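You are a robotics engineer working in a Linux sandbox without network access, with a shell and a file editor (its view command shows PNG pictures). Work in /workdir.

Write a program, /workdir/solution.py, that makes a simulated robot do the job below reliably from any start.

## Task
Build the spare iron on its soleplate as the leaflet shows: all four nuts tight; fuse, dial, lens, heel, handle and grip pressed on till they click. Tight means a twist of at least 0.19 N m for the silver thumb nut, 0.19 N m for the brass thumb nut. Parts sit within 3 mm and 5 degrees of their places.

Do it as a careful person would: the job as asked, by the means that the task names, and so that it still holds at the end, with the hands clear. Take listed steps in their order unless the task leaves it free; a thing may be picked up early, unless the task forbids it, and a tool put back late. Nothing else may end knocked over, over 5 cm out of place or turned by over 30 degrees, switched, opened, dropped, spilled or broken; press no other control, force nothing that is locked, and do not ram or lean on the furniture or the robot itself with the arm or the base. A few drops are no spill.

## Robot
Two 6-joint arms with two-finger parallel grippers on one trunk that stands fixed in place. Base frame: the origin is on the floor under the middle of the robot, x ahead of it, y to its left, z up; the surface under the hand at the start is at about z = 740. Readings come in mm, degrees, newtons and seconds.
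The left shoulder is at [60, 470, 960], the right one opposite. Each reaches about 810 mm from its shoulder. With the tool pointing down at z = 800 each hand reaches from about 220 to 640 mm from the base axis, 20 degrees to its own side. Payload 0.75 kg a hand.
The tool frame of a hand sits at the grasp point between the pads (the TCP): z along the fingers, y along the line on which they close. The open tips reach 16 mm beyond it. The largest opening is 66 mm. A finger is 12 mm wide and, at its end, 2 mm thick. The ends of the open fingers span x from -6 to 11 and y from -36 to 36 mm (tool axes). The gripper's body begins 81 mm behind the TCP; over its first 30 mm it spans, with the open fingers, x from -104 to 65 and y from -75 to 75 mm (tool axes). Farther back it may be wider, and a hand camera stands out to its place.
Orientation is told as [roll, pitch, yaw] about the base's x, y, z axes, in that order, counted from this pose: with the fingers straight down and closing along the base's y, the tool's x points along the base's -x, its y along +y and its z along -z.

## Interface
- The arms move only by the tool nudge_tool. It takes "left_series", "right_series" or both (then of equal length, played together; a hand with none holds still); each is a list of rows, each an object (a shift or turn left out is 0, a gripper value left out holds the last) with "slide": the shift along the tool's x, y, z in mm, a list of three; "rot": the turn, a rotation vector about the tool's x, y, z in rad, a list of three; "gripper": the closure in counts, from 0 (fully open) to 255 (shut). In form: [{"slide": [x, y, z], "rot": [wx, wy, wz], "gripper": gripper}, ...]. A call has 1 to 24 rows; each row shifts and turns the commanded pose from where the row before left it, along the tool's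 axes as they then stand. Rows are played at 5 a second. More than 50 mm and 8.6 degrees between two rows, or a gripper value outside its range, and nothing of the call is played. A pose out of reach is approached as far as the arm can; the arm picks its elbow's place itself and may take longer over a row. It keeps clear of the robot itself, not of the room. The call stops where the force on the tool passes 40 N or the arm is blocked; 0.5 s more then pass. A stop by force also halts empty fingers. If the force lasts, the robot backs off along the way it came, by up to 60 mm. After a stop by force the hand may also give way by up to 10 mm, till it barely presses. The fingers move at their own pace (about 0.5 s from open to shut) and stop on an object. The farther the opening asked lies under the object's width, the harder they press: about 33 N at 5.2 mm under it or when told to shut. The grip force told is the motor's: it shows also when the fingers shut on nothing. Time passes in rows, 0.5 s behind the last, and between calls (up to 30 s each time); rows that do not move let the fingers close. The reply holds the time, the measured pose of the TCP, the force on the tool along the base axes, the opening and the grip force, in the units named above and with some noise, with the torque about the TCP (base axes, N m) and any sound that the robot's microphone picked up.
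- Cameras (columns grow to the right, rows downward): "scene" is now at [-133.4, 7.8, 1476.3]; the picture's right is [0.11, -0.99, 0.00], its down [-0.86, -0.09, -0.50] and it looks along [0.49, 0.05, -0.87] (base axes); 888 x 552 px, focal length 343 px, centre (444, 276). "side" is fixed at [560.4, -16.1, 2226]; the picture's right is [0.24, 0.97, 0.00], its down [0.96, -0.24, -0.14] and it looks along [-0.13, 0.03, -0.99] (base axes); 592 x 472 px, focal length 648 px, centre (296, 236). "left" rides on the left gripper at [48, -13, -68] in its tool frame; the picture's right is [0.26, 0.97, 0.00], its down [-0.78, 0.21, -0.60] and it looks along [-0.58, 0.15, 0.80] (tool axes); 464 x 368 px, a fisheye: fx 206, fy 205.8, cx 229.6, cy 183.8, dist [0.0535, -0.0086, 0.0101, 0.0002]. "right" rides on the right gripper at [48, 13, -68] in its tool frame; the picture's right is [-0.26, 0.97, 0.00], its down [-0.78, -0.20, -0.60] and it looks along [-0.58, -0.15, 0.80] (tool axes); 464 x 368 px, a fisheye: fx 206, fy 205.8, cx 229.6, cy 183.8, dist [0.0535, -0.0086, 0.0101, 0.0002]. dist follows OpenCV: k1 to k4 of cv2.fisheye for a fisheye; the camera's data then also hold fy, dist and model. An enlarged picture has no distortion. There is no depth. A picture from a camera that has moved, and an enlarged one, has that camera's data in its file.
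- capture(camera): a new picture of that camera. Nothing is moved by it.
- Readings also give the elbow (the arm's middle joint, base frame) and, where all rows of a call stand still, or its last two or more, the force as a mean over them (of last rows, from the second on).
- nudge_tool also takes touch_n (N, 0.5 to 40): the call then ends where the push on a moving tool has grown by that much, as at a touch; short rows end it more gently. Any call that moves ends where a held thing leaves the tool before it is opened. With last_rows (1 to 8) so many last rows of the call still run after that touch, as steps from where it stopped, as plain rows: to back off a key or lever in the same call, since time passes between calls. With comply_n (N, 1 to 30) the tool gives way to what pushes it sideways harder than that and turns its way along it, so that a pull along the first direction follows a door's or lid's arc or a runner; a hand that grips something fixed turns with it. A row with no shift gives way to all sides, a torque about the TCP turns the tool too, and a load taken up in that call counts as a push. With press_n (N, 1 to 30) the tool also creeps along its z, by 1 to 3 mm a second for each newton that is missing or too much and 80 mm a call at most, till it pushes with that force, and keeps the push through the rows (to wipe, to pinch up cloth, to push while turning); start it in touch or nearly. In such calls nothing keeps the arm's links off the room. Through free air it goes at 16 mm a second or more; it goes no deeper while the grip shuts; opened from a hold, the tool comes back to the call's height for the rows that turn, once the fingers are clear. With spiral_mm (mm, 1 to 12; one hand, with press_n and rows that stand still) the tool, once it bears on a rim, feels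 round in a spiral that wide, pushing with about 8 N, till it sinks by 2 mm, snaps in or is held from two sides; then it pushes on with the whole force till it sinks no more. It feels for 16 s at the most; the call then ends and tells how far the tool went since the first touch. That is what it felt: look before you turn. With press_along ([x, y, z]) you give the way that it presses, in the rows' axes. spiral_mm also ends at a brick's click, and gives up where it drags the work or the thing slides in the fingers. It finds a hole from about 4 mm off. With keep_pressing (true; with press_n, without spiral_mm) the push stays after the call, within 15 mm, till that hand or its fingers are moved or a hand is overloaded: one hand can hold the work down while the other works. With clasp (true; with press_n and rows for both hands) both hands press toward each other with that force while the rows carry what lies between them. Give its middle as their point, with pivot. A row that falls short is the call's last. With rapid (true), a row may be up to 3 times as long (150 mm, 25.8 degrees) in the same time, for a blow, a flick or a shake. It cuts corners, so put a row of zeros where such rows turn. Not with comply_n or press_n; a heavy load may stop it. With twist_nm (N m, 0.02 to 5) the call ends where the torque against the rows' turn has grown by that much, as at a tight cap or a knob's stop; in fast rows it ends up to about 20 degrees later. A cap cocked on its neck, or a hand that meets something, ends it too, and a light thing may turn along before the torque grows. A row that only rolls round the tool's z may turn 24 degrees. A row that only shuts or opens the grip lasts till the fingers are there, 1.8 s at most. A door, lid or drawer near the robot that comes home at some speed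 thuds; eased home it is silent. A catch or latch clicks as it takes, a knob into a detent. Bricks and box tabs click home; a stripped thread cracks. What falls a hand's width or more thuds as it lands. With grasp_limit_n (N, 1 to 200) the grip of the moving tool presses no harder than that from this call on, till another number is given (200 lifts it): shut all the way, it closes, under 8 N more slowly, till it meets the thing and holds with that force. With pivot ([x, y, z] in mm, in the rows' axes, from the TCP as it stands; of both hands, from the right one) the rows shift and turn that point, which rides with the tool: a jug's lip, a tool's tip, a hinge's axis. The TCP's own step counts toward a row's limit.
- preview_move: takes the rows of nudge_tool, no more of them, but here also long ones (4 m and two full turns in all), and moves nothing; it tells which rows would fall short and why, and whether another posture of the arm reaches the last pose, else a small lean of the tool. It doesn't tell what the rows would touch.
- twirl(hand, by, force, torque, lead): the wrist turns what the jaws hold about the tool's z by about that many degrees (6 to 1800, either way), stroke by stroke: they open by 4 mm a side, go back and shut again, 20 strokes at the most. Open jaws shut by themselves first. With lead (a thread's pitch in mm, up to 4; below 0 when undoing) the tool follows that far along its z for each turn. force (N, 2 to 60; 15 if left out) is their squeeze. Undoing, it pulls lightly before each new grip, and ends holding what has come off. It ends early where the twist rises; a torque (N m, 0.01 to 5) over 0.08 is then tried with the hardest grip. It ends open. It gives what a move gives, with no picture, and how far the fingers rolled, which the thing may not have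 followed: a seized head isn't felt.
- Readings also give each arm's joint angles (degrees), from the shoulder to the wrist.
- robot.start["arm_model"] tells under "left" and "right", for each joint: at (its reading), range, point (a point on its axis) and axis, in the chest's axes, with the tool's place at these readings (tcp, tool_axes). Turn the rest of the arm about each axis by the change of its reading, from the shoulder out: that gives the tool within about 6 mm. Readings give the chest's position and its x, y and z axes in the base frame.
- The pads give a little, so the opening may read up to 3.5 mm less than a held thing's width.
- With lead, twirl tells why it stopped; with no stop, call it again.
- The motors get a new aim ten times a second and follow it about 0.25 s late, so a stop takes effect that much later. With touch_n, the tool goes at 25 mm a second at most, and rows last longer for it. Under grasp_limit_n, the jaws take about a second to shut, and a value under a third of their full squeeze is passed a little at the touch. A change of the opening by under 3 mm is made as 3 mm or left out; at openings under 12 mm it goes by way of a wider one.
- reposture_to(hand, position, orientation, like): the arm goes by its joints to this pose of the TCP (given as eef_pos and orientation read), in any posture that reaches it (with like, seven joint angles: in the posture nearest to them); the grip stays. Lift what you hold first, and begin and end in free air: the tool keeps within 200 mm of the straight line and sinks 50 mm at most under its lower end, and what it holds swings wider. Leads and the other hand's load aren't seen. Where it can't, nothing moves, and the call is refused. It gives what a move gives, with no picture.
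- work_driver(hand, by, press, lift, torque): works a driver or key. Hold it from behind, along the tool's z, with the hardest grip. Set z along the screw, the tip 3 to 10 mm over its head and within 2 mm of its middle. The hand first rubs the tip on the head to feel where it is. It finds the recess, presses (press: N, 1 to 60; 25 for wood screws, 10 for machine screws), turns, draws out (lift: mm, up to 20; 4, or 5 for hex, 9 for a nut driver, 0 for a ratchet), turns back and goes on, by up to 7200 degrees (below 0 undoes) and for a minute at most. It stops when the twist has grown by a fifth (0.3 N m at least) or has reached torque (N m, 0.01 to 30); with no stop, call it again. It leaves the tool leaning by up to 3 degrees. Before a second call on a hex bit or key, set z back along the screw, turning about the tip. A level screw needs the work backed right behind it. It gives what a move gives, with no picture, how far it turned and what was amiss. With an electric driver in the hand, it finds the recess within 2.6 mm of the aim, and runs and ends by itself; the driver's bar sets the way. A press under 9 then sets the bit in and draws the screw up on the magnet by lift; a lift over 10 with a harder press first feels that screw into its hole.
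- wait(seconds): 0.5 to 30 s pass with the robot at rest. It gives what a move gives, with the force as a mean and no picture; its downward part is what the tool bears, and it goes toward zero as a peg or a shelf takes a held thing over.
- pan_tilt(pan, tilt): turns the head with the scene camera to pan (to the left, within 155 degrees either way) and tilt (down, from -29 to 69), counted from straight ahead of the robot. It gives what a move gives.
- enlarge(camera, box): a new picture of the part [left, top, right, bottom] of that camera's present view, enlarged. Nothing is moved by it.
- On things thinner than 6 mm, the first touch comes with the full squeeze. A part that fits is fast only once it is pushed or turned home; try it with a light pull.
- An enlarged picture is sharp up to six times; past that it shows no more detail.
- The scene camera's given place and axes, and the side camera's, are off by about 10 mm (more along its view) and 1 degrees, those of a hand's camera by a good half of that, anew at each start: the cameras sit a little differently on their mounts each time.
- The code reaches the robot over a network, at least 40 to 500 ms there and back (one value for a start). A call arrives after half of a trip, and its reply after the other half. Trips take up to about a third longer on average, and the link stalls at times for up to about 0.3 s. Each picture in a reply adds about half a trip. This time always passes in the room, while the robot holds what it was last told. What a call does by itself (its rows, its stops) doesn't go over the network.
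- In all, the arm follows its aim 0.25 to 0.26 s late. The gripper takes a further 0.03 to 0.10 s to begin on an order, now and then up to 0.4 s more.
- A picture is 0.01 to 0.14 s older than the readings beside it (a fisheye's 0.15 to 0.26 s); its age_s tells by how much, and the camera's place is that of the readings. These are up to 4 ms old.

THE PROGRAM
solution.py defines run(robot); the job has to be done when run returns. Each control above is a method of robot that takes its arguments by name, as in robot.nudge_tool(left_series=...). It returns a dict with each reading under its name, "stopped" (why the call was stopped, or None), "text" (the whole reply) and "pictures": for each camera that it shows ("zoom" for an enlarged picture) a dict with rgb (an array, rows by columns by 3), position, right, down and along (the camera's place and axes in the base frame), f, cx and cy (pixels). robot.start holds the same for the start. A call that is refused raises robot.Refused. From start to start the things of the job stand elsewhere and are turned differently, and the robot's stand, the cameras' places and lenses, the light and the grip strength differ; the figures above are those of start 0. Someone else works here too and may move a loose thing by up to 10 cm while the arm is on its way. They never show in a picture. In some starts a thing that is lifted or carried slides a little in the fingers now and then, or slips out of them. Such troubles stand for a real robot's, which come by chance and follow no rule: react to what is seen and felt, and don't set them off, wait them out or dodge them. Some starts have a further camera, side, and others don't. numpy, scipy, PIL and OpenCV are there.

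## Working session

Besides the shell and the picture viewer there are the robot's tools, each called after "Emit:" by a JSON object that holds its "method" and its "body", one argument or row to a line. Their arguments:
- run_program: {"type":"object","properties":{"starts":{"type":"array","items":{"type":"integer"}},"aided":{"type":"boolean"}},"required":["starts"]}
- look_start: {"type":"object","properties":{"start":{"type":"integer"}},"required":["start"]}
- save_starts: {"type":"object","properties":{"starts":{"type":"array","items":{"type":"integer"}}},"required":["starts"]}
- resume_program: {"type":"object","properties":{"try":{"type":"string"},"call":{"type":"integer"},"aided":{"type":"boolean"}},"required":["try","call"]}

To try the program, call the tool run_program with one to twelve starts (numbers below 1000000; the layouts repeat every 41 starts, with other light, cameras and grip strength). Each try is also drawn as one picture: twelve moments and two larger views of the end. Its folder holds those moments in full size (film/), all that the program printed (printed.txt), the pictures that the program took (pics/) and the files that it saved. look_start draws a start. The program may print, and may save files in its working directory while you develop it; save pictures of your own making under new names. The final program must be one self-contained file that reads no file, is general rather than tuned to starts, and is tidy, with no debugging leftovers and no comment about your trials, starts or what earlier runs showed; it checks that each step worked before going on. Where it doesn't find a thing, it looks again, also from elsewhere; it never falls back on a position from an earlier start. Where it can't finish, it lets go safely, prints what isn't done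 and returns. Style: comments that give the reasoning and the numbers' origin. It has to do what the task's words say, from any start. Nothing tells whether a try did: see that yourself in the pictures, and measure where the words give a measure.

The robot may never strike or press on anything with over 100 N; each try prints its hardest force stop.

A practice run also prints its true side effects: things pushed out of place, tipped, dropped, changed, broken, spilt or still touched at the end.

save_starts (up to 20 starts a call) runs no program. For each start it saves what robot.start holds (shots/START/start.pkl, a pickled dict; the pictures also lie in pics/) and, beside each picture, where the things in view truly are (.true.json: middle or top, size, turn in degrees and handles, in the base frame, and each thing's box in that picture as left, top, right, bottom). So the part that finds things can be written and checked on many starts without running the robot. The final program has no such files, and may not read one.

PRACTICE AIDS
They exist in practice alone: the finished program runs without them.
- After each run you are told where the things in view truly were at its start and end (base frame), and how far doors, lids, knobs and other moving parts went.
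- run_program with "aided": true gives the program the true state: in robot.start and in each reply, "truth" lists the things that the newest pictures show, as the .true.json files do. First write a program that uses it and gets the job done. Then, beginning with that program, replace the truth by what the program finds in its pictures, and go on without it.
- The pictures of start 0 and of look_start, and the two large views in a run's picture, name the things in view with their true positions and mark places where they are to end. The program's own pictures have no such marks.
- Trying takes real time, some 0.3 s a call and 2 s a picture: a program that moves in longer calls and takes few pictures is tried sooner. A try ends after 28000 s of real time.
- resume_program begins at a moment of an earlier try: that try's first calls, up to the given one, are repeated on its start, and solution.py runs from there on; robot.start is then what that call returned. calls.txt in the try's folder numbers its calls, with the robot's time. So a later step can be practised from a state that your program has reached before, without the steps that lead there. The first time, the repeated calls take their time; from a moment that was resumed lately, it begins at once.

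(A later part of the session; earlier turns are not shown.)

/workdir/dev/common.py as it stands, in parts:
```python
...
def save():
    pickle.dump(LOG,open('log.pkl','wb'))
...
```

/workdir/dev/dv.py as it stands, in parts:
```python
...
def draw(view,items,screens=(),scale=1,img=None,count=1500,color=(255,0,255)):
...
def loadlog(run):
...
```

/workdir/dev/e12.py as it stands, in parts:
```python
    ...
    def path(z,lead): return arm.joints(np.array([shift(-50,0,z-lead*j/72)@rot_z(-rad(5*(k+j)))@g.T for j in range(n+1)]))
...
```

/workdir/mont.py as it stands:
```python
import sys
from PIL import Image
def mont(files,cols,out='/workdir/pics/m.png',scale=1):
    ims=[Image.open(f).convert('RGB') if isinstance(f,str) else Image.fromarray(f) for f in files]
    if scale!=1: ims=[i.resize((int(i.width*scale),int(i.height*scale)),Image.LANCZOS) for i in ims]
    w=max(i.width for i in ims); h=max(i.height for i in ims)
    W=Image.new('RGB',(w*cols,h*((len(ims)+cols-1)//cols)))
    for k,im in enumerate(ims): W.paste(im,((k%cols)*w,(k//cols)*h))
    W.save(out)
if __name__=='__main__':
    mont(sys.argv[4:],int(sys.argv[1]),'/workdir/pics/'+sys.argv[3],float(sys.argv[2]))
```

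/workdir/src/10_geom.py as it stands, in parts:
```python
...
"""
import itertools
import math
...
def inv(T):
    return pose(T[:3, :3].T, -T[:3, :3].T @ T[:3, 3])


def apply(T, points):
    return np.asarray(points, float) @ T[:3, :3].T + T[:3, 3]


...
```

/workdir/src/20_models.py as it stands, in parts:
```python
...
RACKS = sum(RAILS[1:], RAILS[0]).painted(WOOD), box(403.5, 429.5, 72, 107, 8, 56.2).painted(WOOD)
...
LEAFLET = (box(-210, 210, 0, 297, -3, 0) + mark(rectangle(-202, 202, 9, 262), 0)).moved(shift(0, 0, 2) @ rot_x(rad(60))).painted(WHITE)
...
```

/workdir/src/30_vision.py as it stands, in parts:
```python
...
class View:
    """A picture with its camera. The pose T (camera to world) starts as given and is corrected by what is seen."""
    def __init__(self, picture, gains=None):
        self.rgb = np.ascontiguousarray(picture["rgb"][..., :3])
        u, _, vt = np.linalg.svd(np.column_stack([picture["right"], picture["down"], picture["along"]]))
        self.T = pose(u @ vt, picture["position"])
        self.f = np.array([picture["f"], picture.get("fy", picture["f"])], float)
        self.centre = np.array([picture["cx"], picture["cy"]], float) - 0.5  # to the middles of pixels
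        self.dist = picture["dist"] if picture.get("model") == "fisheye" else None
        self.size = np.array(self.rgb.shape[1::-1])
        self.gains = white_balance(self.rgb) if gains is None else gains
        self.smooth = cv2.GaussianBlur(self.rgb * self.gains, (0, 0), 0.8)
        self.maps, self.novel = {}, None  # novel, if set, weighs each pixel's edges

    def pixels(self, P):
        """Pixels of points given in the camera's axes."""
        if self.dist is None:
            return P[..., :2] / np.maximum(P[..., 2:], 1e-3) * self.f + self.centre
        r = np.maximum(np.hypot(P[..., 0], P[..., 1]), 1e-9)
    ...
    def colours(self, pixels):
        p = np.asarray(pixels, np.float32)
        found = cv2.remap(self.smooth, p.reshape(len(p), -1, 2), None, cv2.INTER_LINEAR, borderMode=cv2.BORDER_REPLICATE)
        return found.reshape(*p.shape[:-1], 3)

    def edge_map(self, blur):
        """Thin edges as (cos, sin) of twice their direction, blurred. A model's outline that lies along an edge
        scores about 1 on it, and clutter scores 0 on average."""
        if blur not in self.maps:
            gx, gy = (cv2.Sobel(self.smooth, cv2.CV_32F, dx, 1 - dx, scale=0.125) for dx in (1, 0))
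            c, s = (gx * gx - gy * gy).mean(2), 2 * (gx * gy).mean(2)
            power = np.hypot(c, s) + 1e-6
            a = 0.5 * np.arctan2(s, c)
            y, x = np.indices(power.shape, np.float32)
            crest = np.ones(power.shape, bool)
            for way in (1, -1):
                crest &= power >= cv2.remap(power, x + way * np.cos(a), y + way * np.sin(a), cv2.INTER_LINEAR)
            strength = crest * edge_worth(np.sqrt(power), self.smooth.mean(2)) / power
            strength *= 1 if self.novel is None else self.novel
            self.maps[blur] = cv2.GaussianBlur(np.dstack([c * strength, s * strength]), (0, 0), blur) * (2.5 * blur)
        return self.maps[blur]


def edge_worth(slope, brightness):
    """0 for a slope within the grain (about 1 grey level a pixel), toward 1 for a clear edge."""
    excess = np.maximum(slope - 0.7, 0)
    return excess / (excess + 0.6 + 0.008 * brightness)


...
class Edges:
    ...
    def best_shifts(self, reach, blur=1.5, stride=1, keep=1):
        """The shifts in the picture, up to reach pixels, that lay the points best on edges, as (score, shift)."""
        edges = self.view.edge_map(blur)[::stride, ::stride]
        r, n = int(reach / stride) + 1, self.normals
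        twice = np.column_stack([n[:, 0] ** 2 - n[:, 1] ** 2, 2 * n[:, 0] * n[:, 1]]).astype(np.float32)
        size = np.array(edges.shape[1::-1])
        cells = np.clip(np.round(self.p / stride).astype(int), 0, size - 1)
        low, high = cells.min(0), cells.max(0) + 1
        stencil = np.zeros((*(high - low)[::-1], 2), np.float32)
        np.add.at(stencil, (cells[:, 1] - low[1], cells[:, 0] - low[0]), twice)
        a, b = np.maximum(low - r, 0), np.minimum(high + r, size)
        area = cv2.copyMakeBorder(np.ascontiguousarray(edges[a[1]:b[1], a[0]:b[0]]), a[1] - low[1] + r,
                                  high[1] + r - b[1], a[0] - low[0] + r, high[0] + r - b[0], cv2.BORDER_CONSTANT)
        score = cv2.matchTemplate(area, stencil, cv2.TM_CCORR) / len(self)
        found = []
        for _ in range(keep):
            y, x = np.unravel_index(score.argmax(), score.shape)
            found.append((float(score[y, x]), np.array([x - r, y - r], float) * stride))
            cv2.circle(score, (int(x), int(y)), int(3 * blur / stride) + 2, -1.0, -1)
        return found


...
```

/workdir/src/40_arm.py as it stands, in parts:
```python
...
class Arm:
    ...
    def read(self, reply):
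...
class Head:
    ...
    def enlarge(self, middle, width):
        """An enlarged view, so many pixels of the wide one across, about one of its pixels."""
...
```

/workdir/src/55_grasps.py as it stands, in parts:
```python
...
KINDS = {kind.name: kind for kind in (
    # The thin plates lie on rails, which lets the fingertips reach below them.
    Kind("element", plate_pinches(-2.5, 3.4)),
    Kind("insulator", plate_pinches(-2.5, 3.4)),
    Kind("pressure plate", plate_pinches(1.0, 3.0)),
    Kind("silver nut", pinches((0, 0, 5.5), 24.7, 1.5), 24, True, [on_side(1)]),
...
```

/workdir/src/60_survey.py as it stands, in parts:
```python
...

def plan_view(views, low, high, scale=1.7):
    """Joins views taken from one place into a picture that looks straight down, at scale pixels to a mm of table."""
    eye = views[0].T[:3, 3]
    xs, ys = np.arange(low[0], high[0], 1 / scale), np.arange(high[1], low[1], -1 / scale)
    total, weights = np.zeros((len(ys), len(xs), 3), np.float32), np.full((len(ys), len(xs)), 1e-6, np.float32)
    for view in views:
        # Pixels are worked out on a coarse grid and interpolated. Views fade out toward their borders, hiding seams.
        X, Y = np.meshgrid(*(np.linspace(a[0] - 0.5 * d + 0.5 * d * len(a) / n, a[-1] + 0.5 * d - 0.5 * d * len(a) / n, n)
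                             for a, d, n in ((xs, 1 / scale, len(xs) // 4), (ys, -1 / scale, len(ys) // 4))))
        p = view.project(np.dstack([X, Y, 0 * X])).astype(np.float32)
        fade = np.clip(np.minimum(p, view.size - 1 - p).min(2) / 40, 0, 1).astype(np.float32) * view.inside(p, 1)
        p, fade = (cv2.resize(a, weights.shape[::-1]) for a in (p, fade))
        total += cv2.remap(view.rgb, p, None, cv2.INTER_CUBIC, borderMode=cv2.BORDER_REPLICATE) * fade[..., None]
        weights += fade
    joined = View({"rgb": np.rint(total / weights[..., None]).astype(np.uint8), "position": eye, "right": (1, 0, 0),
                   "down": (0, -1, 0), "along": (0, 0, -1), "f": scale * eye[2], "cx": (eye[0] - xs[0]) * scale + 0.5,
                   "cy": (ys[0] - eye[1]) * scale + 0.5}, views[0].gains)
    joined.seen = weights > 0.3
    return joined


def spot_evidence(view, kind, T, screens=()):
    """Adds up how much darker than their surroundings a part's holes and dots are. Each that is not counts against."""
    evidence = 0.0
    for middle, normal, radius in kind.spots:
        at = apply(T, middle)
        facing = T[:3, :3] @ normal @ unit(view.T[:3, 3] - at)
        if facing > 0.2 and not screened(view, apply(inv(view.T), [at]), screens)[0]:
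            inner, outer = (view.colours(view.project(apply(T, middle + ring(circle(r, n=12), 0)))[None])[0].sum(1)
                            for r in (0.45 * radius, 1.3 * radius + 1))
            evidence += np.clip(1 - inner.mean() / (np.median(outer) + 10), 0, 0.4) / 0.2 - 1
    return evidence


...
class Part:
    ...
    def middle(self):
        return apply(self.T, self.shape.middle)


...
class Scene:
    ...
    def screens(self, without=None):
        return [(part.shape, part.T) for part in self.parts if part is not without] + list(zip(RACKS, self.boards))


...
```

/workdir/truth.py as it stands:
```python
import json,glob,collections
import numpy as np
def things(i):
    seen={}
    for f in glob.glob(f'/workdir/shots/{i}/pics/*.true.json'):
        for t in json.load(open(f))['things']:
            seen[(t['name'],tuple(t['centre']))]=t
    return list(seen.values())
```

Emit:
{"method": "run_program", "body": {
  "starts": [1,2,3,4,5,6,12,13,14,15],
  "aided": true
}}

```text
start 1: the program ran to its end; ended at 15 s after 15 calls; force stops 0; side effects: none; picture: runs/019_start1/film.png
truly, at the start (base frame, mm): brown heating element middle [402.0, 449.0, 758.0], turned -90.0 degrees; white insulating plate middle [490.0, 449.0, 758.0], turned -90.0 degrees; black pressure plate middle [638.0, 454.0, 757.0], turned 145.0 degrees; white spacer middle [402.0, 559.0, 747.0], turned 3.0 degrees; white spacer middle [456.0, 295.0, 756.0], turned -37.0 degrees; blue thermostat middle [578.0, 340.0, 768.0], turned -90.0 degrees; white terminal block middle [528.0, 283.0, 758.0], turned -172.0 degrees; teal skirt middle [574.0, -158.0, 760.0], turned 88.0 degrees; cream hood middle [424.0, -175.0, 767.0], turned -90.0 degrees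; silver thumb nut middle [333.0, 317.0, 753.0], turned 126.0 degrees; silver thumb nut middle [399.0, 286.0, 753.0], turned 115.0 degrees; red fuse middle [508.0, 340.0, 755.0], turned -90.0 degrees; brass thumb nut middle [298.0, -373.0, 750.0], turned -92.0 degrees; brass thumb nut middle [307.0, -253.0, 753.0], turned 174.0 degrees; heat dial middle [470.0, -330.0, 754.0], turned -90.0 degrees; orange lamp lens middle [371.0, -315.0, 754.0], turned -67.0 degrees
truly, at the end (base frame, mm): brown heating element middle [402.0, 449.0, 758.0], turned -90.0 degrees; white insulating plate middle [490.0, 449.0, 758.0], turned -90.0 degrees; black pressure plate middle [638.0, 454.0, 757.0], turned 145.0 degrees; white spacer middle [402.0, 559.0, 747.0], turned 3.0 degrees; white spacer middle [456.0, 295.0, 756.0], turned -37.0 degrees; blue thermostat middle [578.0, 340.0, 768.0], turned -90.0 degrees; white terminal block middle [528.0, 283.0, 758.0], turned -172.0 degrees; teal skirt middle [574.0, -158.0, 760.0], turned 88.0 degrees; cream hood middle [424.0, -175.0, 767.0], turned -90.0 degrees; silver thumb nut middle [333.0, 317.0, 753.0], turned 126.0 degrees; silver thumb nut middle [399.0, 286.0, 753.0], turned 115.0 degrees; red fuse middle [508.0, 340.0, 755.0], turned -90.0 degrees; brass thumb nut middle [298.0, -373.0, 750.0], turned -92.0 degrees; brass thumb nut middle [307.0, -253.0, 753.0], turned 174.0 degrees; heat dial middle [470.0, -330.0, 754.0], turned -90.0 degrees; orange lamp lens middle [371.0, -315.0, 754.0], turned -67.0 degrees
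7 tiles [(True, array([3., 4., 3.])), (True, array([-6., -7.,  8.]))] 284

start 2: the program ran to its end; ended at 13 s after 16 calls; force stops 0; side effects: none; picture: runs/019_start2/film.png
truly, at the start (base frame, mm): brown heating element middle [452.0, 349.0, 758.0], turned -90.0 degrees; white insulating plate middle [540.0, 349.0, 758.0], turned -90.0 degrees; black pressure plate middle [725.0, 379.0, 747.0], turned 80.0 degrees; white spacer middle [478.0, 218.0, 756.0], turned -111.0 degrees; white spacer middle [377.0, 151.0, 756.0], turned 100.0 degrees; blue thermostat middle [607.0, 282.0, 768.0], turned -72.0 degrees; white terminal block middle [647.0, 188.0, 758.0], turned -94.0 degrees; teal skirt middle [610.0, -278.0, 760.0], turned -90.0 degrees; cream hood middle [474.0, -275.0, 767.0], turned -90.0 degrees; silver thumb nut middle [435.0, 240.0, 753.0], turned -90.0 degrees; silver thumb nut middle [491.0, 142.0, 752.0], turned -177.0 degrees; red fuse middle [616.0, 474.0, 747.0], turned -123.0 degrees; brass thumb nut middle [375.0, -380.0, 753.0], turned -90.0 degrees; brass thumb nut middle [353.0, -424.0, 753.0], turned 132.0 degrees; heat dial middle [538.0, -419.0, 754.0], turned 97.0 degrees; orange lamp lens middle [448.0, -463.0, 754.0], turned -87.0 degrees
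truly, at the end (base frame, mm): brown heating element middle [452.0, 349.0, 758.0], turned -90.0 degrees; white insulating plate middle [540.0, 349.0, 758.0], turned -90.0 degrees; black pressure plate middle [725.0, 379.0, 747.0], turned 80.0 degrees; white spacer middle [478.0, 218.0, 756.0], turned -111.0 degrees; white spacer middle [377.0, 151.0, 756.0], turned 100.0 degrees; blue thermostat middle [607.0, 282.0, 768.0], turned -72.0 degrees; white terminal block middle [647.0, 188.0, 758.0], turned -94.0 degrees; teal skirt middle [610.0, -278.0, 760.0], turned -90.0 degrees; cream hood middle [474.0, -275.0, 767.0], turned -90.0 degrees; silver thumb nut middle [435.0, 240.0, 753.0], turned -90.0 degrees; silver thumb nut middle [491.0, 142.0, 752.0], turned -177.0 degrees; red fuse middle [616.0, 474.0, 747.0], turned -123.0 degrees; brass thumb nut middle [375.0, -380.0, 753.0], turned -90.0 degrees; brass thumb nut middle [353.0, -424.0, 753.0], turned 132.0 degrees; heat dial middle [538.0, -419.0, 754.0], turned 97.0 degrees; orange lamp lens middle [448.0, -463.0, 754.0], turned -87.0 degrees
8 tiles [(True, array([-3.,  8.,  5.])), (True, array([-4.,  0., -2.]))] 296

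start 3: the program ran to its end; ended at 16 s after 20 calls; force stops 0; side effects: none; picture: runs/019_start3/film.png
truly, at the start (base frame, mm): brown heating element middle [394.0, 400.0, 758.0], turned -90.0 degrees; white insulating plate middle [482.0, 400.0, 758.0], turned -90.0 degrees; black pressure plate middle [581.0, 494.0, 756.0], turned 92.0 degrees; white spacer middle [355.0, 296.0, 756.0], turned 122.0 degrees; white spacer middle [326.0, 213.0, 756.0], turned -113.0 degrees; blue thermostat middle [658.0, 329.0, 760.0], turned -77.0 degrees; white terminal block middle [564.0, 231.0, 758.0], turned -90.0 degrees; teal skirt middle [560.0, -228.0, 760.0], turned -90.0 degrees; cream hood middle [424.0, -225.0, 767.0], turned -90.0 degrees; silver thumb nut middle [485.0, 502.0, 751.0], turned -150.0 degrees; silver thumb nut middle [465.0, 239.0, 753.0], turned 55.0 degrees; red fuse middle [571.0, 277.0, 755.0], turned 129.0 degrees; brass thumb nut middle [306.0, -331.0, 753.0], turned -107.0 degrees; brass thumb nut middle [325.0, -387.0, 753.0], turned -90.0 degrees; heat dial middle [487.0, -422.0, 752.0], turned 64.0 degrees; orange lamp lens middle [380.0, -370.0, 754.0], turned -124.0 degrees
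truly, at the end (base frame, mm): brown heating element middle [394.0, 400.0, 758.0], turned -90.0 degrees; white insulating plate middle [482.0, 400.0, 758.0], turned -90.0 degrees; black pressure plate middle [581.0, 494.0, 756.0], turned 92.0 degrees; white spacer middle [355.0, 296.0, 756.0], turned 122.0 degrees; white spacer middle [326.0, 213.0, 756.0], turned -113.0 degrees; blue thermostat middle [658.0, 329.0, 760.0], turned -77.0 degrees; white terminal block middle [564.0, 231.0, 758.0], turned -90.0 degrees; teal skirt middle [560.0, -228.0, 760.0], turned -90.0 degrees; cream hood middle [424.0, -225.0, 767.0], turned -90.0 degrees; silver thumb nut middle [485.0, 502.0, 751.0], turned -150.0 degrees; silver thumb nut middle [465.0, 239.0, 753.0], turned 55.0 degrees; red fuse middle [571.0, 277.0, 755.0], turned 129.0 degrees; brass thumb nut middle [306.0, -331.0, 753.0], turned -107.0 degrees; brass thumb nut middle [325.0, -387.0, 753.0], turned -90.0 degrees; heat dial middle [487.0, -422.0, 752.0], turned 64.0 degrees; orange lamp lens middle [380.0, -370.0, 754.0], turned -124.0 degrees
12 tiles [(True, array([  0.,  -1., -11.])), (True, array([-4.,  6.,  7.]))] 325

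start 4: the program ran to its end; ended at 14 s after 16 calls; force stops 0; side effects: none; picture: runs/019_start4/film.png
truly, at the start (base frame, mm): brown heating element middle [429.0, 504.0, 758.0], turned -89.0 degrees; white insulating plate middle [517.0, 506.0, 758.0], turned -89.0 degrees; black pressure plate middle [695.0, 495.0, 751.0], turned -45.0 degrees; white spacer middle [380.0, 406.0, 756.0], turned -179.0 degrees; white spacer middle [513.0, 305.0, 756.0], turned -163.0 degrees; blue thermostat middle [607.0, 398.0, 768.0], turned -89.0 degrees; white terminal block middle [567.0, 326.0, 758.0], turned -30.0 degrees; teal skirt middle [683.0, -146.0, 760.0], turned -5.0 degrees; cream hood middle [478.0, -142.0, 767.0], turned 95.0 degrees; silver thumb nut middle [435.0, 377.0, 753.0], turned -121.0 degrees; silver thumb nut middle [385.0, 317.0, 753.0], turned 141.0 degrees; red fuse middle [577.0, 443.0, 755.0], turned 90.0 degrees; brass thumb nut middle [375.0, -230.0, 753.0], turned -90.0 degrees; brass thumb nut middle [340.0, -291.0, 751.0], turned -109.0 degrees; heat dial middle [520.0, -280.0, 754.0], turned -90.0 degrees; orange lamp lens middle [477.0, -269.0, 754.0], turned -134.0 degrees
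truly, at the end (base frame, mm): brown heating element middle [429.0, 504.0, 758.0], turned -89.0 degrees; white insulating plate middle [517.0, 506.0, 758.0], turned -89.0 degrees; black pressure plate middle [695.0, 495.0, 751.0], turned -45.0 degrees; white spacer middle [380.0, 406.0, 756.0], turned -179.0 degrees; white spacer middle [513.0, 305.0, 756.0], turned -163.0 degrees; blue thermostat middle [607.0, 398.0, 768.0], turned -89.0 degrees; white terminal block middle [567.0, 326.0, 758.0], turned -30.0 degrees; teal skirt middle [683.0, -146.0, 760.0], turned -5.0 degrees; cream hood middle [478.0, -142.0, 767.0], turned 95.0 degrees; silver thumb nut middle [435.0, 377.0, 753.0], turned -121.0 degrees; silver thumb nut middle [385.0, 317.0, 753.0], turned 141.0 degrees; red fuse middle [577.0, 443.0, 755.0], turned 90.0 degrees; brass thumb nut middle [375.0, -230.0, 753.0], turned -90.0 degrees; brass thumb nut middle [340.0, -291.0, 751.0], turned -109.0 degrees; heat dial middle [520.0, -280.0, 754.0], turned -90.0 degrees; orange lamp lens middle [477.0, -269.0, 754.0], turned -134.0 degrees
8 tiles [(True, array([-2., -2., -1.])), (True, array([ 1., -5.,  1.]))] 297

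start 5: the program ran to its end; ended at 23 s after 20 calls; force stops 0; side effects: none; picture: runs/019_start5/film.png
truly, at the start (base frame, mm): brown heating element middle [402.0, 399.0, 758.0], turned -90.0 degrees; white insulating plate middle [490.0, 399.0, 758.0], turned -90.0 degrees; black pressure plate middle [608.0, 412.0, 761.0], turned -99.0 degrees; white spacer middle [418.0, 278.0, 756.0], turned 176.0 degrees; white spacer middle [271.0, 234.0, 747.0], turned 88.0 degrees; blue thermostat middle [509.0, 263.0, 768.0], turned 2.0 degrees; white terminal block middle [558.0, 209.0, 758.0], turned -64.0 degrees; teal skirt middle [560.0, -228.0, 760.0], turned -90.0 degrees; cream hood middle [424.0, -225.0, 767.0], turned -90.0 degrees; silver thumb nut middle [273.0, 386.0, 745.0], turned 78.0 degrees; silver thumb nut middle [341.0, 249.0, 753.0], turned 52.0 degrees; red fuse middle [665.0, 292.0, 747.0], turned -74.0 degrees; brass thumb nut middle [307.0, -335.0, 753.0], turned -150.0 degrees; brass thumb nut middle [309.0, -419.0, 752.0], turned 119.0 degrees; heat dial middle [455.0, -370.0, 754.0], turned 135.0 degrees; orange lamp lens middle [374.0, -411.0, 754.0], turned -54.0 degrees
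truly, at the end (base frame, mm): brown heating element middle [402.0, 399.0, 758.0], turned -90.0 degrees; white insulating plate middle [490.0, 399.0, 758.0], turned -90.0 degrees; black pressure plate middle [608.0, 412.0, 761.0], turned -99.0 degrees; white spacer middle [418.0, 278.0, 756.0], turned 176.0 degrees; white spacer middle [271.0, 234.0, 747.0], turned 88.0 degrees; blue thermostat middle [509.0, 263.0, 768.0], turned 2.0 degrees; white terminal block middle [558.0, 209.0, 758.0], turned -64.0 degrees; teal skirt middle [560.0, -228.0, 760.0], turned -90.0 degrees; cream hood middle [424.0, -225.0, 767.0], turned -90.0 degrees; silver thumb nut middle [273.0, 386.0, 745.0], turned 78.0 degrees; silver thumb nut middle [341.0, 249.0, 753.0], turned 52.0 degrees; red fuse middle [665.0, 292.0, 747.0], turned -74.0 degrees; brass thumb nut middle [307.0, -335.0, 753.0], turned -150.0 degrees; brass thumb nut middle [309.0, -419.0, 752.0], turned 119.0 degrees; heat dial middle [455.0, -370.0, 754.0], turned 135.0 degrees; orange lamp lens middle [374.0, -411.0, 754.0], turned -54.0 degrees
12 tiles [(True, array([ 0.,  1., -7.])), (True, array([-6., -1., 17.]))] 325

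start 6: the program ran to its end; ended at 16 s after 15 calls; force stops 0; side effects: none; picture: runs/019_start6/film.png
truly, at the start (base frame, mm): brown heating element middle [402.0, 449.0, 758.0], turned -90.0 degrees; white insulating plate middle [490.0, 449.0, 758.0], turned -90.0 degrees; black pressure plate middle [632.0, 461.0, 757.0], turned 1.0 degrees; white spacer middle [323.0, 332.0, 756.0], turned 13.0 degrees; white spacer middle [473.0, 229.0, 747.0], turned 177.0 degrees; blue thermostat middle [549.0, 516.0, 768.0], turned 86.0 degrees; white terminal block middle [521.0, 272.0, 758.0], turned 20.0 degrees; teal skirt middle [593.0, -209.0, 760.0], turned 6.0 degrees; cream hood middle [424.0, -175.0, 767.0], turned -90.0 degrees; silver thumb nut middle [385.0, 340.0, 753.0], turned -90.0 degrees; silver thumb nut middle [364.0, 238.0, 751.0], turned -169.0 degrees; red fuse middle [649.0, 524.0, 747.0], turned 37.0 degrees; brass thumb nut middle [325.0, -280.0, 753.0], turned -90.0 degrees; brass thumb nut middle [325.0, -337.0, 753.0], turned -90.0 degrees; heat dial middle [421.0, -324.0, 754.0], turned 168.0 degrees; orange lamp lens middle [403.0, -375.0, 746.0], turned 12.0 degrees
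truly, at the end (base frame, mm): brown heating element middle [402.0, 449.0, 758.0], turned -90.0 degrees; white insulating plate middle [490.0, 449.0, 758.0], turned -90.0 degrees; black pressure plate middle [632.0, 461.0, 757.0], turned 1.0 degrees; white spacer middle [323.0, 332.0, 756.0], turned 13.0 degrees; white spacer middle [473.0, 229.0, 747.0], turned 177.0 degrees; blue thermostat middle [549.0, 516.0, 768.0], turned 86.0 degrees; white terminal block middle [521.0, 272.0, 758.0], turned 20.0 degrees; teal skirt middle [593.0, -209.0, 760.0], turned 6.0 degrees; cream hood middle [424.0, -175.0, 767.0], turned -90.0 degrees; silver thumb nut middle [385.0, 340.0, 753.0], turned -90.0 degrees; silver thumb nut middle [364.0, 238.0, 751.0], turned -169.0 degrees; red fuse middle [649.0, 524.0, 747.0], turned 37.0 degrees; brass thumb nut middle [325.0, -280.0, 753.0], turned -90.0 degrees; brass thumb nut middle [325.0, -337.0, 753.0], turned -90.0 degrees; heat dial middle [421.0, -324.0, 754.0], turned 168.0 degrees; orange lamp lens middle [403.0, -375.0, 746.0], turned 12.0 degrees
7 tiles [(True, array([-3.,  4., -8.])), (True, array([-4., -2.,  3.]))] 285

start 12: the program ran to its end; ended at 17 s after 15 calls; force stops 0; side effects: none; picture: runs/019_start12/film.png
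truly, at the start (base frame, mm): brown heating element middle [402.0, 398.0, 758.0], turned -90.0 degrees; white insulating plate middle [490.0, 398.0, 758.0], turned -90.0 degrees; black pressure plate middle [662.0, 417.0, 752.0], turned -130.0 degrees; white spacer middle [429.0, 308.0, 756.0], turned -100.0 degrees; white spacer middle [424.0, 237.0, 756.0], turned 103.0 degrees; blue thermostat middle [602.0, 302.0, 768.0], turned 35.0 degrees; white terminal block middle [572.0, 230.0, 758.0], turned -90.0 degrees; teal skirt middle [560.0, -228.0, 760.0], turned -90.0 degrees; cream hood middle [424.0, -225.0, 767.0], turned -90.0 degrees; silver thumb nut middle [469.0, 499.0, 752.0], turned 178.0 degrees; silver thumb nut middle [472.0, 249.0, 753.0], turned -25.0 degrees; red fuse middle [549.0, 293.0, 755.0], turned 41.0 degrees; brass thumb nut middle [325.0, -330.0, 753.0], turned -90.0 degrees; brass thumb nut middle [304.0, -400.0, 753.0], turned 127.0 degrees; heat dial middle [470.0, -380.0, 754.0], turned -90.0 degrees; orange lamp lens middle [429.0, -389.0, 754.0], turned -152.0 degrees
truly, at the end (base frame, mm): brown heating element middle [402.0, 398.0, 758.0], turned -90.0 degrees; white insulating plate middle [490.0, 398.0, 758.0], turned -90.0 degrees; black pressure plate middle [662.0, 417.0, 752.0], turned -130.0 degrees; white spacer middle [429.0, 308.0, 756.0], turned -100.0 degrees; white spacer middle [424.0, 237.0, 756.0], turned 103.0 degrees; blue thermostat middle [602.0, 302.0, 768.0], turned 35.0 degrees; white terminal block middle [572.0, 230.0, 758.0], turned -90.0 degrees; teal skirt middle [560.0, -228.0, 760.0], turned -90.0 degrees; cream hood middle [424.0, -225.0, 767.0], turned -90.0 degrees; silver thumb nut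 middle [469.0, 499.0, 752.0], turned 178.0 degrees; silver thumb nut middle [472.0, 249.0, 753.0], turned -25.0 degrees; red fuse middle [549.0, 293.0, 755.0], turned 41.0 degrees; brass thumb nut middle [325.0, -330.0, 753.0], turned -90.0 degrees; brass thumb nut middle [304.0, -400.0, 753.0], turned 127.0 degrees; heat dial middle [470.0, -380.0, 754.0], turned -90.0 degrees; orange lamp lens middle [429.0, -389.0, 754.0], turned -152.0 degrees
7 tiles [(True, array([-10.,  -5.,   3.])), (True, array([-2.,  3., -2.]))] 287

start 13: the program ran to its end; ended at 14 s after 15 calls; force stops 0; side effects: none; picture: runs/019_start13/film.png
truly, at the start (base frame, mm): brown heating element middle [402.0, 399.0, 758.0], turned -90.0 degrees; white insulating plate middle [490.0, 398.0, 758.0], turned -90.0 degrees; black pressure plate middle [573.0, 518.0, 753.0], turned 116.0 degrees; white spacer middle [427.0, 491.0, 756.0], turned -116.0 degrees; white spacer middle [476.0, 233.0, 756.0], turned -177.0 degrees; blue thermostat middle [554.0, 335.0, 768.0], turned -65.0 degrees; white terminal block middle [545.0, 252.0, 758.0], turned 59.0 degrees; teal skirt middle [560.0, -228.0, 760.0], turned -90.0 degrees; cream hood middle [424.0, -225.0, 767.0], turned -90.0 degrees; silver thumb nut middle [299.0, 286.0, 753.0], turned -168.0 degrees; silver thumb nut middle [403.0, 201.0, 753.0], turned 175.0 degrees; red fuse middle [578.0, 385.0, 755.0], turned -23.0 degrees; brass thumb nut middle [290.0, -338.0, 751.0], turned -179.0 degrees; brass thumb nut middle [299.0, -401.0, 753.0], turned -132.0 degrees; heat dial middle [443.0, -359.0, 754.0], turned 176.0 degrees; orange lamp lens middle [351.0, -296.0, 754.0], turned 28.0 degrees
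truly, at the end (base frame, mm): brown heating element middle [402.0, 399.0, 758.0], turned -90.0 degrees; white insulating plate middle [490.0, 398.0, 758.0], turned -90.0 degrees; black pressure plate middle [573.0, 518.0, 753.0], turned 116.0 degrees; white spacer middle [427.0, 491.0, 756.0], turned -116.0 degrees; white spacer middle [476.0, 233.0, 756.0], turned -177.0 degrees; blue thermostat middle [554.0, 335.0, 768.0], turned -65.0 degrees; white terminal block middle [545.0, 252.0, 758.0], turned 59.0 degrees; teal skirt middle [560.0, -228.0, 760.0], turned -90.0 degrees; cream hood middle [424.0, -225.0, 767.0], turned -90.0 degrees; silver thumb nut middle [299.0, 286.0, 753.0], turned -168.0 degrees; silver thumb nut middle [403.0, 201.0, 753.0], turned 175.0 degrees; red fuse middle [578.0, 385.0, 755.0], turned -23.0 degrees; brass thumb nut middle [290.0, -338.0, 751.0], turned -179.0 degrees; brass thumb nut middle [299.0, -401.0, 753.0], turned -132.0 degrees; heat dial middle [443.0, -359.0, 754.0], turned 176.0 degrees; orange lamp lens middle [351.0, -296.0, 754.0], turned 28.0 degrees
7 tiles [(True, array([ 3., -0.,  4.])), (True, array([11., -5., -1.]))] 285

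start 14: the program ran to its end; ended at 22 s after 16 calls; force stops 0; side effects: none; picture: runs/019_start14/film.png
truly, at the start (base frame, mm): brown heating element middle [452.0, 349.0, 758.0], turned -90.0 degrees; white insulating plate middle [540.0, 349.0, 758.0], turned -90.0 degrees; black pressure plate middle [633.0, 465.0, 753.0], turned 97.0 degrees; white spacer middle [322.0, 217.0, 747.0], turned -88.0 degrees; white spacer middle [512.0, 161.0, 756.0], turned -1.0 degrees; blue thermostat middle [759.0, 264.0, 760.0], turned 52.0 degrees; white terminal block middle [622.0, 180.0, 758.0], turned -90.0 degrees; teal skirt middle [610.0, -278.0, 760.0], turned -90.0 degrees; cream hood middle [474.0, -275.0, 767.0], turned -90.0 degrees; silver thumb nut middle [406.0, 213.0, 753.0], turned -111.0 degrees; silver thumb nut middle [338.0, 156.0, 750.0], turned -168.0 degrees; red fuse middle [599.0, 350.0, 755.0], turned 96.0 degrees; brass thumb nut middle [340.0, -393.0, 751.0], turned 150.0 degrees; brass thumb nut middle [346.0, -457.0, 753.0], turned 74.0 degrees; heat dial middle [515.0, -450.0, 754.0], turned 145.0 degrees; orange lamp lens middle [416.0, -403.0, 754.0], turned -167.0 degrees
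truly, at the end (base frame, mm): brown heating element middle [452.0, 349.0, 758.0], turned -90.0 degrees; white insulating plate middle [540.0, 349.0, 758.0], turned -90.0 degrees; black pressure plate middle [633.0, 465.0, 753.0], turned 97.0 degrees; white spacer middle [322.0, 217.0, 747.0], turned -88.0 degrees; white spacer middle [512.0, 161.0, 756.0], turned -1.0 degrees; blue thermostat middle [759.0, 264.0, 760.0], turned 52.0 degrees; white terminal block middle [622.0, 180.0, 758.0], turned -90.0 degrees; teal skirt middle [610.0, -278.0, 760.0], turned -90.0 degrees; cream hood middle [474.0, -275.0, 767.0], turned -90.0 degrees; silver thumb nut middle [406.0, 213.0, 753.0], turned -111.0 degrees; silver thumb nut middle [338.0, 156.0, 750.0], turned -168.0 degrees; red fuse middle [599.0, 350.0, 755.0], turned 96.0 degrees; brass thumb nut middle [340.0, -393.0, 751.0], turned 150.0 degrees; brass thumb nut middle [346.0, -457.0, 753.0], turned 74.0 degrees; heat dial middle [515.0, -450.0, 754.0], turned 145.0 degrees; orange lamp lens middle [416.0, -403.0, 754.0], turned -167.0 degrees
8 tiles [(True, array([-1., -4., -3.])), (True, array([-1.,  4.,  2.]))] 294

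start 15: the program ran to its end; ended at 21 s after 20 calls; force stops 0; side effects: none; picture: runs/019_start15/film.png
truly, at the start (base frame, mm): brown heating element middle [452.0, 449.0, 758.0], turned -90.0 degrees; white insulating plate middle [540.0, 449.0, 758.0], turned -90.0 degrees; black pressure plate middle [595.0, 557.0, 754.0], turned 114.0 degrees; white spacer middle [506.0, 333.0, 756.0], turned -59.0 degrees; white spacer middle [322.0, 294.0, 747.0], turned -98.0 degrees; blue thermostat middle [698.0, 340.0, 760.0], turned -73.0 degrees; white terminal block middle [589.0, 299.0, 758.0], turned 90.0 degrees; teal skirt middle [610.0, -178.0, 760.0], turned -90.0 degrees; cream hood middle [474.0, -175.0, 767.0], turned -90.0 degrees; silver thumb nut middle [321.0, 481.0, 745.0], turned -94.0 degrees; silver thumb nut middle [527.0, 275.0, 753.0], turned -57.0 degrees; red fuse middle [747.0, 383.0, 747.0], turned -120.0 degrees; brass thumb nut middle [350.0, -282.0, 753.0], turned 136.0 degrees; brass thumb nut middle [337.0, -359.0, 750.0], turned 68.0 degrees; heat dial middle [529.0, -340.0, 754.0], turned 38.0 degrees; orange lamp lens middle [460.0, -337.0, 754.0], turned 132.0 degrees
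truly, at the end (base frame, mm): brown heating element middle [452.0, 449.0, 758.0], turned -90.0 degrees; white insulating plate middle [540.0, 449.0, 758.0], turned -90.0 degrees; black pressure plate middle [595.0, 557.0, 754.0], turned 114.0 degrees; white spacer middle [506.0, 333.0, 756.0], turned -59.0 degrees; white spacer middle [322.0, 294.0, 747.0], turned -98.0 degrees; blue thermostat middle [698.0, 340.0, 760.0], turned -73.0 degrees; white terminal block middle [589.0, 299.0, 758.0], turned 90.0 degrees; teal skirt middle [610.0, -178.0, 760.0], turned -90.0 degrees; cream hood middle [474.0, -175.0, 767.0], turned -90.0 degrees; silver thumb nut middle [321.0, 481.0, 745.0], turned -94.0 degrees; silver thumb nut middle [527.0, 275.0, 753.0], turned -57.0 degrees; red fuse middle [747.0, 383.0, 747.0], turned -120.0 degrees; brass thumb nut middle [350.0, -282.0, 753.0], turned 136.0 degrees; brass thumb nut middle [337.0, -359.0, 750.0], turned 68.0 degrees; heat dial middle [529.0, -340.0, 754.0], turned 38.0 degrees; orange lamp lens middle [460.0, -337.0, 754.0], turned 132.0 degrees
12 tiles [(True, array([ 5., -2., -7.])), (True, array([-5.,  3., -1.]))] 327
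```

```bash
cd /workdir && export OMP_NUM_THREADS=1 OPENBLAS_NUM_THREADS=1 && python3 - <<'EOF'
p='src/30_vision.py'; s=open(p).read()
s=s.replace('''        self.smooth = cv2.GaussianBlur(self.rgb * self.gains, (0, 0), 0.8)
        self.maps, self.novel = {}, None  # novel, if set, weighs each pixel's edges
''','''        self.maps, self.novel = {}, None  # novel, if set, weighs each pixel's edges

    @functools.cached_property
    def smooth(self):
        return cv2.GaussianBlur(self.rgb * self.gains, (0, 0), 0.8)
''')
old=s[s.index('    def edge_map(self, blur):'):s.index('def edge_worth')]
new='''    def edge_map(self, blur, stride):
        """The thin edges, blurred. An outline that lies along an edge scores about 1 on it, and clutter 0 on average."""
        if (blur, stride) not in self.maps:
            rows = 100  # strip by strip, to spare memory
            edges = np.vstack([thin_edges(self.smooth[max(top - 3, 0):top + rows + 3])[min(top, 3):][:rows]
                               for top in range(0, self.size[1], rows)])
            edges *= 2.5 * blur * (1 if self.novel is None else self.novel[..., None])
            self.maps[blur, stride] = cv2.GaussianBlur(edges, (0, 0), blur)[::stride, ::stride].copy()
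        return self.maps[blur, stride]


def thin_edges(colours):
    """The crests of a picture's slopes, as their worth times (cos, sin) of twice their direction."""
    gx, gy = (cv2.Sobel(colours, cv2.CV_32F, dx, 1 - dx, scale=0.125) for dx in (1, 0))
    c, s = (gx * gx - gy * gy).mean(2), 2 * (gx * gy).mean(2)
    power = np.hypot(c, s) + 1e-6
    a = 0.5 * np.arctan2(s, c)
    y, x = np.indices(power.shape, np.float32)
    strength = edge_worth(np.sqrt(power), colours.mean(2)) / power
    for way in (1, -1):
        strength *= power >= cv2.remap(power, x + way * np.cos(a), y + way * np.sin(a), cv2.INTER_LINEAR)
    return np.dstack([c * strength, s * strength])


'''
s=s.replace(old,new).replace("edges = self.view.edge_map(blur)[::stride, ::stride]","edges = self.view.edge_map(blur, stride)")
open(p,'w').write(s)
p='src/10_geom.py'; s=open(p).read(); s=s.replace("import itertools","import functools\nimport itertools"); open(p,'w').write(s)
p='src/60_survey.py'; s=open(p).read()
old=s[s.index('def plan_view'):s.index('def spot_evidence')]
new='''def plan_view(views, low, high, scale=1.7):
    """Joins views taken from one place into a picture that looks straight down, at scale pixels to a mm of table."""
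    eye = views[0].T[:3, 3]
    xs, ys = np.arange(low[0], high[0], 1 / scale), np.arange(high[1], low[1], -1 / scale)
    rgb, seen = np.zeros((len(ys), len(xs), 3), np.uint8), np.zeros((len(ys), len(xs)), bool)
    for top in range(0, len(ys), 100):
        X, Y = np.meshgrid(xs, ys[top:top + 100])
        # The views differ only in what they crop and enlarge. They fade out toward their borders, hiding the seams.
        P = apply(inv(views[0].T), np.dstack([X, Y, 0 * X]))
        total, weights = 0, 1e-6
        for view in views:
            p = view.pixels(P).astype(np.float32)
            fade = np.clip(np.minimum(p, view.size - 1 - p).min(2, keepdims=True) / 40, 0, 1)
            total, weights = total + fade * cv2.remap(view.rgb, p, None, cv2.INTER_CUBIC), weights + fade
        rgb[top:top + 100], seen[top:top + 100] = np.rint(total / weights), weights[..., 0] > 0.1
    joined = View({"rgb": rgb, "position": eye, "right": (1, 0, 0), "down": (0, -1, 0), "along": (0, 0, -1), "f": scale * eye[2],
                   "cx": (eye[0] - xs[0]) * scale + 0.5, "cy": (ys[0] - eye[1]) * scale + 0.5}, views[0].gains)
    joined.seen = seen
    return joined


'''
s=s.replace(old,new)
open(p,'w').write(s)
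EOF
cat > dev/d4.py <<'EOF'
exec(open('/workdir/dev/dv.py').read())
from truth import things
import resource
NAMES={'brown heating element':'element','white insulating plate':'insulator','black pressure plate':'pressure plate','white spacer':'spacer','blue thermostat':'thermostat','white terminal block':'terminal block','teal skirt':'skirt','cream hood':'hood','silver thumb nut':'silver nut','red fuse':'fuse','brass thumb nut':'brass nut','heat dial':'dial','orange lamp lens':'lens'}
ORDER=[('skirt',1),('grip',1),('heel',1),('element',1),('pressure plate',1),('insulator',1),('handle',1),('hood',1),('thermostat',1),('fuse',1),('lens',1),('brass nut',2),('dial',1),('terminal block',1),('silver nut',2),('spacer',2)]
class FakeHead:
    def __init__(s,L):
        s.wide=L[0]['v']; s.base=L[0]['base']; s.tiles=[e['v'] for e in L if e['tag'].startswith('tile')]
        for v in s.tiles: v.T=s.wide.T
    def find_bench(s): pass
def logof(s):
    return [os.path.basename(os.path.dirname(f)) for f in sorted(glob.glob('/workdir/runs/0*_start%s/log.pkl'%s)) if os.path.basename(os.path.dirname(f))>='011' and os.path.getsize(f)>2e6][0]
def offline(s,kinds=None):
    L=loadlog(logof(s)); h=FakeHead(L)
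    class S(Scene):
        def overview(s,low=(-610,-240),high=(610,390)): s.view=plan_view(h.tiles,low,high); return s.view
    return S(h,[KINDS[n] for n,c in ORDER for _ in range(c)] if kinds is None else kinds)
def compare(s,sc):
    th=things(int(s)%41); out=[]
    # bench->base from the truth by least squares
    P=[(p,apply(inv(sc.head.base),p.middle())) for p in sc.parts]
    pairs=[]
    for t in th:
        c=[(np.linalg.norm(m-t['centre']),i) for i,(p,m) in enumerate(P) if p.name==NAMES[t['name']]]
        if c: pairs.append((t,*P[min(c)[1]]))
    off=np.median([m-t['centre'] for t,p,m in pairs],0); off[2]=0
    for t,p,m in pairs:
        d=m-off-t['centre']; tilt=np.degrees(np.arccos(np.clip(p.T[2,2],-1,1))); dt=tilt-t['tilt']
        if len(p.kind.twins)==48: dt=min(tilt,180-tilt)-min(t['tilt'],180-t['tilt'])
        yaw=np.degrees(np.arctan2(p.T[1,0],p.T[0,0]))-90; per=360 if len(p.kind.twins)==1 else 180
        dy=0 if p.kind.round or t['tilt']>60 else (yaw-t['yaw']+per/2)%per-per/2
        if np.linalg.norm(d)>5.5 or abs(dt)>7 or abs(dy)>6: out.append('%s d%s tilt %.0f/%d dyaw %.0f'%(p.name,d.round(),tilt,t['tilt'],dy))
    return off.round(1),out
if __name__=='__main__':
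  for s in sys.argv[1:]:
    t=time.time(); sc=offline(s)
    print('start',s,'%.0fs'%(time.time()-t),resource.getrusage(0).ru_maxrss//1024,'MISSING' if sc.unseen else '',[k.name for k in sc.unseen],'low:',' '.join('%s %.2f'%(p.name[:5],p.found.support) for p in sc.parts if p.found.support<.57),*compare(s,sc),flush=True)
    img=draw(sc.view,[(p.shape,p.T) for p in sc.parts]+[(LEAFLET,sc.leaflet)]+list(zip(RACKS,sc.boards)),count=700); img=draw(sc.view,[(sc.bench,np.eye(4))],sc.screens(),img=img,color=(255,0,0),count=3000)
    Image.fromarray(img).save('/workdir/pics/sv_%s.png'%s)
    pickle.dump(([(p.name,p.T) for p in sc.parts],sc.boards,sc.leaflet,sc.head.base),open('/workdir/dev/sv_%s.pkl'%s,'wb'))
EOF
rm dev/hand006.pkl; (python3 dev/d4.py 1 2 3 4 5 6 12 13 14 15 0 > /tmp/a.txt 2>&1 &  python3 dev/d4.py 33 37 9 39 30 7 8 10 11 20 24 > /tmp/b.txt 2>&1; wait); cat /tmp/a.txt /tmp/b.txt
```

```text
start 1 14s 342  [] low:  [ 2.2 10.6  0. ] ['fuse d[-1.  0.  0.] tilt 90/0 dyaw -88', 'brass nut d[ 5. -0.  3.] tilt 93/25 dyaw 0', 'brass nut d[ 6. -1.  0.] tilt 1/0 dyaw 0', 'dial d[ 7.  0. -0.] tilt 0/0 dyaw -0', 'lens d[ 6. -1.  1.] tilt 4/0 dyaw 0']
start 2 13s 398  [] low:  [ 1.7 -5.7  0. ] ['terminal block d[ 0.  0. -0.] tilt 1/0 dyaw 180', 'lens d[ 5. -4. -7.] tilt 1/0 dyaw 0']
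start 3 19s 434 MISSING ['skirt'] low: silve 0.40 [-10.6  -0.6   0. ] ['terminal block d[ 0.  1. -0.] tilt 0/0 dyaw -180', 'silver nut d[ -20. -263.    2.] tilt 1/31 dyaw 0', 'fuse d[-0.  1. -0.] tilt 88/0 dyaw -4', 'brass nut d[ 6. -1.  0.] tilt 1/0 dyaw 0', 'brass nut d[ 6. -1.  0.] tilt 1/0 dyaw 0', 'dial d[6. 1. 0.] tilt 19/19 dyaw 0', 'lens d[6. 0. 1.] tilt 4/0 dyaw 0']
start 4 18s 468 MISSING ['skirt'] low:  [ -0.9 -11.9   0. ] []
start 5 19s 485 MISSING ['silver nut'] low:  [5.  9.7 0. ] ['terminal block d[-1. -0.  1.] tilt 7/0 dyaw 180', 'silver nut d[  67. -137.    8.] tilt 1/0 dyaw 0', 'fuse d[-1.  1.  0.] tilt 88/0 dyaw -3', 'lens d[ 6. -4. -7.] tilt 2/0 dyaw 0']
start 6 13s 485  [] low:  [12.4 -8.   0. ] ['spacer d[-3.  1.  3.] tilt 78/90 dyaw 0', 'silver nut d[ 21. 102.   2.] tilt 1/28 dyaw 0', 'fuse d[-1. -0.  1.] tilt 85/0 dyaw 9', 'lens d[1. 1. 1.] tilt 90/0 dyaw 0']
start 12 13s 497  [] low:  [ -4.3 -11.2   0. ] ['terminal block d[-0. -2. -0.] tilt 1/0 dyaw -180', 'skirt d[-7. -1.  1.] tilt 0/0 dyaw -0', 'hood d[-7.  0.  0.] tilt 0/0 dyaw 0', 'brass nut d[-8.  2.  0.] tilt 1/0 dyaw 0', 'brass nut d[-9.  3.  0.] tilt 2/0 dyaw 0', 'dial d[-9. -0. -0.] tilt 0/0 dyaw -0', 'lens d[-10.   1.   1.] tilt 5/0 dyaw 0']
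start 13 13s 514  [] low:  [-8.4 34.7  0. ] ['pressure plate d[-7.  3. -0.] tilt 5/5 dyaw -0', 'terminal block d[-0.  2. -0.] tilt 1/0 dyaw -180', 'skirt d[10.  3.  0.] tilt 0/0 dyaw 0', 'hood d[10. -1. -0.] tilt 0/0 dyaw 0', 'brass nut d[13. -3.  0.] tilt 30/31 dyaw 0', 'brass nut d[14. -3.  0.] tilt 1/0 dyaw 0', 'dial d[13.  0. -0.] tilt 0/0 dyaw 0', 'lens d[12. -2.  1.] tilt 3/0 dyaw 0']
start 14 13s 534  [] low:  [-3.5 21.2  0. ] ['terminal block d[ 0.  2. -0.] tilt 1/0 dyaw -180', 'skirt d[5. 2. 0.] tilt 0/0 dyaw 0', 'silver nut d[-2. -2.  0.] tilt 13/27 dyaw 0', 'fuse d[-2.  1.  0.] tilt 90/0 dyaw -85', 'brass nut d[ 7. -1.  1.] tilt 37/37 dyaw 0', 'brass nut d[ 8. -1.  0.] tilt 1/0 dyaw 0', 'dial d[ 8.  1. -0.] tilt 0/0 dyaw 1', 'lens d[ 7. -0.  1.] tilt 5/0 dyaw 0']
start 15 12s 591  [] low:  [13.6 -1.2  0. ] ['skirt d[-6. -1.  0.] tilt 0/0 dyaw 0', 'hood d[-6.  0. -0.] tilt 0/0 dyaw 0', 'fuse d[ 1. -3. -0.] tilt 90/0 dyaw 86', 'brass nut d[-7.  2.  0.] tilt 1/0 dyaw 0', 'brass nut d[-9.  3.  0.] tilt 16/26 dyaw 0', 'dial d[-8. -0. -0.] tilt 0/0 dyaw 0', 'lens d[-8.  1.  1.] tilt 4/0 dyaw 0']
start 0 13s 608  [] low: lens 0.57 [20.  -5.4  0. ] ['terminal block d[ 0.  1. -0.] tilt 0/0 dyaw 180', 'fuse d[-2.  0.  1.] tilt 85/0 dyaw 8', 'lens d[-0.  2.  1.] tilt 92/0 dyaw 0']
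start 33 13s 367  [] low:  [-0.5  6.3  0. ] ['terminal block d[-0.  1. -0.] tilt 1/0 dyaw -180']
start 37 13s 423  [] low:  [  3.3 -10.3   0. ] ['fuse d[-1.  1.  0.] tilt 92/0 dyaw -10', 'lens d[6. 0. 0.] tilt 87/130 dyaw 0']
start 9 13s 428  [] low:  [21.6 13.8  0. ] []
start 39 14s 462  [] low:  [ 2.  -7.5  0. ] ['terminal block d[ 0.  1. -0.] tilt 0/0 dyaw 180', 'fuse d[-1.  1. -0.] tilt 90/0 dyaw 62']
start 30 14s 496  [] low:  [ 8.8 16.3  0. ] ['spacer d[-2.  1.  2.] tilt 81/90 dyaw 0', 'silver nut d[-3. -0. -0.] tilt 14/29 dyaw 0', 'fuse d[ 0.  0. -1.] tilt 79/18 dyaw -52', 'brass nut d[-1. -0. -0.] tilt 15/25 dyaw 0']
start 7 17s 513  [] low:  [-15.4 -11.4   0. ] ['terminal block d[ 0.  1. -0.] tilt 0/0 dyaw -179', 'dial d[ 6.  1. -0.] tilt 0/0 dyaw 1']
start 8 14s 513  [] low:  [24.7 14.7  0. ] ['terminal block d[-1.  0.  0.] tilt 6/0 dyaw -179']
start 10 13s 530  [] low:  [ 8.8 -2.5  0. ] ['terminal block d[ 0. -1. -0.] tilt 0/0 dyaw -180', 'silver nut d[-1.  1. -0.] tilt 15/26 dyaw 0', 'brass nut d[-6.  2.  0.] tilt 1/0 dyaw 0', 'brass nut d[-6.  1.  0.] tilt 1/0 dyaw 0', 'dial d[-6. -0. -0.] tilt 0/0 dyaw -0']
start 11 17s 572 MISSING ['handle'] low:  [-0.   4.3  0. ] ['skirt d[-8. -0.  1.] tilt 0/0 dyaw 0', 'hood d[-8.  1.  1.] tilt 1/0 dyaw 1', 'brass nut d[-8.  3.  0.] tilt 2/0 dyaw 0', 'brass nut d[-9.  4.  0.] tilt 1/0 dyaw 0', 'dial d[-9.  2. -0.] tilt 1/0 dyaw 1', 'lens d[-9.  3.  1.] tilt 3/0 dyaw 0']
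start 20 13s 589  [] low:  [ -4.4 -12.7   0. ] ['terminal block d[ 0. -1. -0.] tilt 0/0 dyaw -180', 'fuse d[ 1. -1. -0.] tilt 90/0 dyaw 12']
start 24 12s 606  [] low:  [ 5.1 -5.7  0. ] ['terminal block d[ 0.  2. -0.] tilt 1/0 dyaw 179', 'silver nut d[-2. -2. -1.] tilt 16/39 dyaw 0', 'fuse d[-0.  0.  0.] tilt 92/0 dyaw -63', 'brass nut d[ 6. -1.  0.] tilt 1/0 dyaw 0', 'brass nut d[ 6. -1. -0.] tilt 19/25 dyaw 0', 'dial d[ 7.  0. -0.] tilt 0/0 dyaw -2', 'lens d[7. 1. 0.] tilt 95/90 dyaw 0']
```

```bash
cd /workdir && python3 - <<'EOF'
from mont import mont
mont(['/workdir/pics/sv_%d.png'%s for s in (3,4,5,6)],2,'/workdir/pics/r2.png',0.48)
EOF
cat dev/d6.py
```

```text
__name__='x'; exec(open('/workdir/dev/d4.py').read())
ims=[]
for s,n in [a.split(':') for a in sys.argv[2:]]:
    sc=offline('011_start%s'%s); parts=pickle.load(open('/workdir/dev/sv_%s.pkl'%s,'rb'))[0]
    sc.parts=[Part(KINDS[m],T,sc.ground) for m,T in parts if m!=n]
    S=Search(sc.view,sc); k=KINDS[n]; img=(S.odd*255).astype(np.uint8); img=np.dstack([img]*3)//2+sc.view.rgb[::2,::2]//2
    for i,p in enumerate(S.leads(k,6)):
        f=S.try_at(k,p); print(s,n,i,sc.view.on_level(p,15)[:2].round(),'%.2f n%d'%(f.support,f.count),apply(f.T,k.shape.middle).round(),f.T[2,:3])
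        cv2.putText(img,str(i),(p/2).astype(int),0,.5,(255,0,0),2); cv2.circle(img,(p/2).astype(int),2,(0,255,0),-1)
    ims.append(img)
Image.fromarray(np.vstack([np.hstack(ims[i:i+2]) for i in range(0,len(ims),2)])).save('/workdir/pics/%s.png'%sys.argv[1])
```

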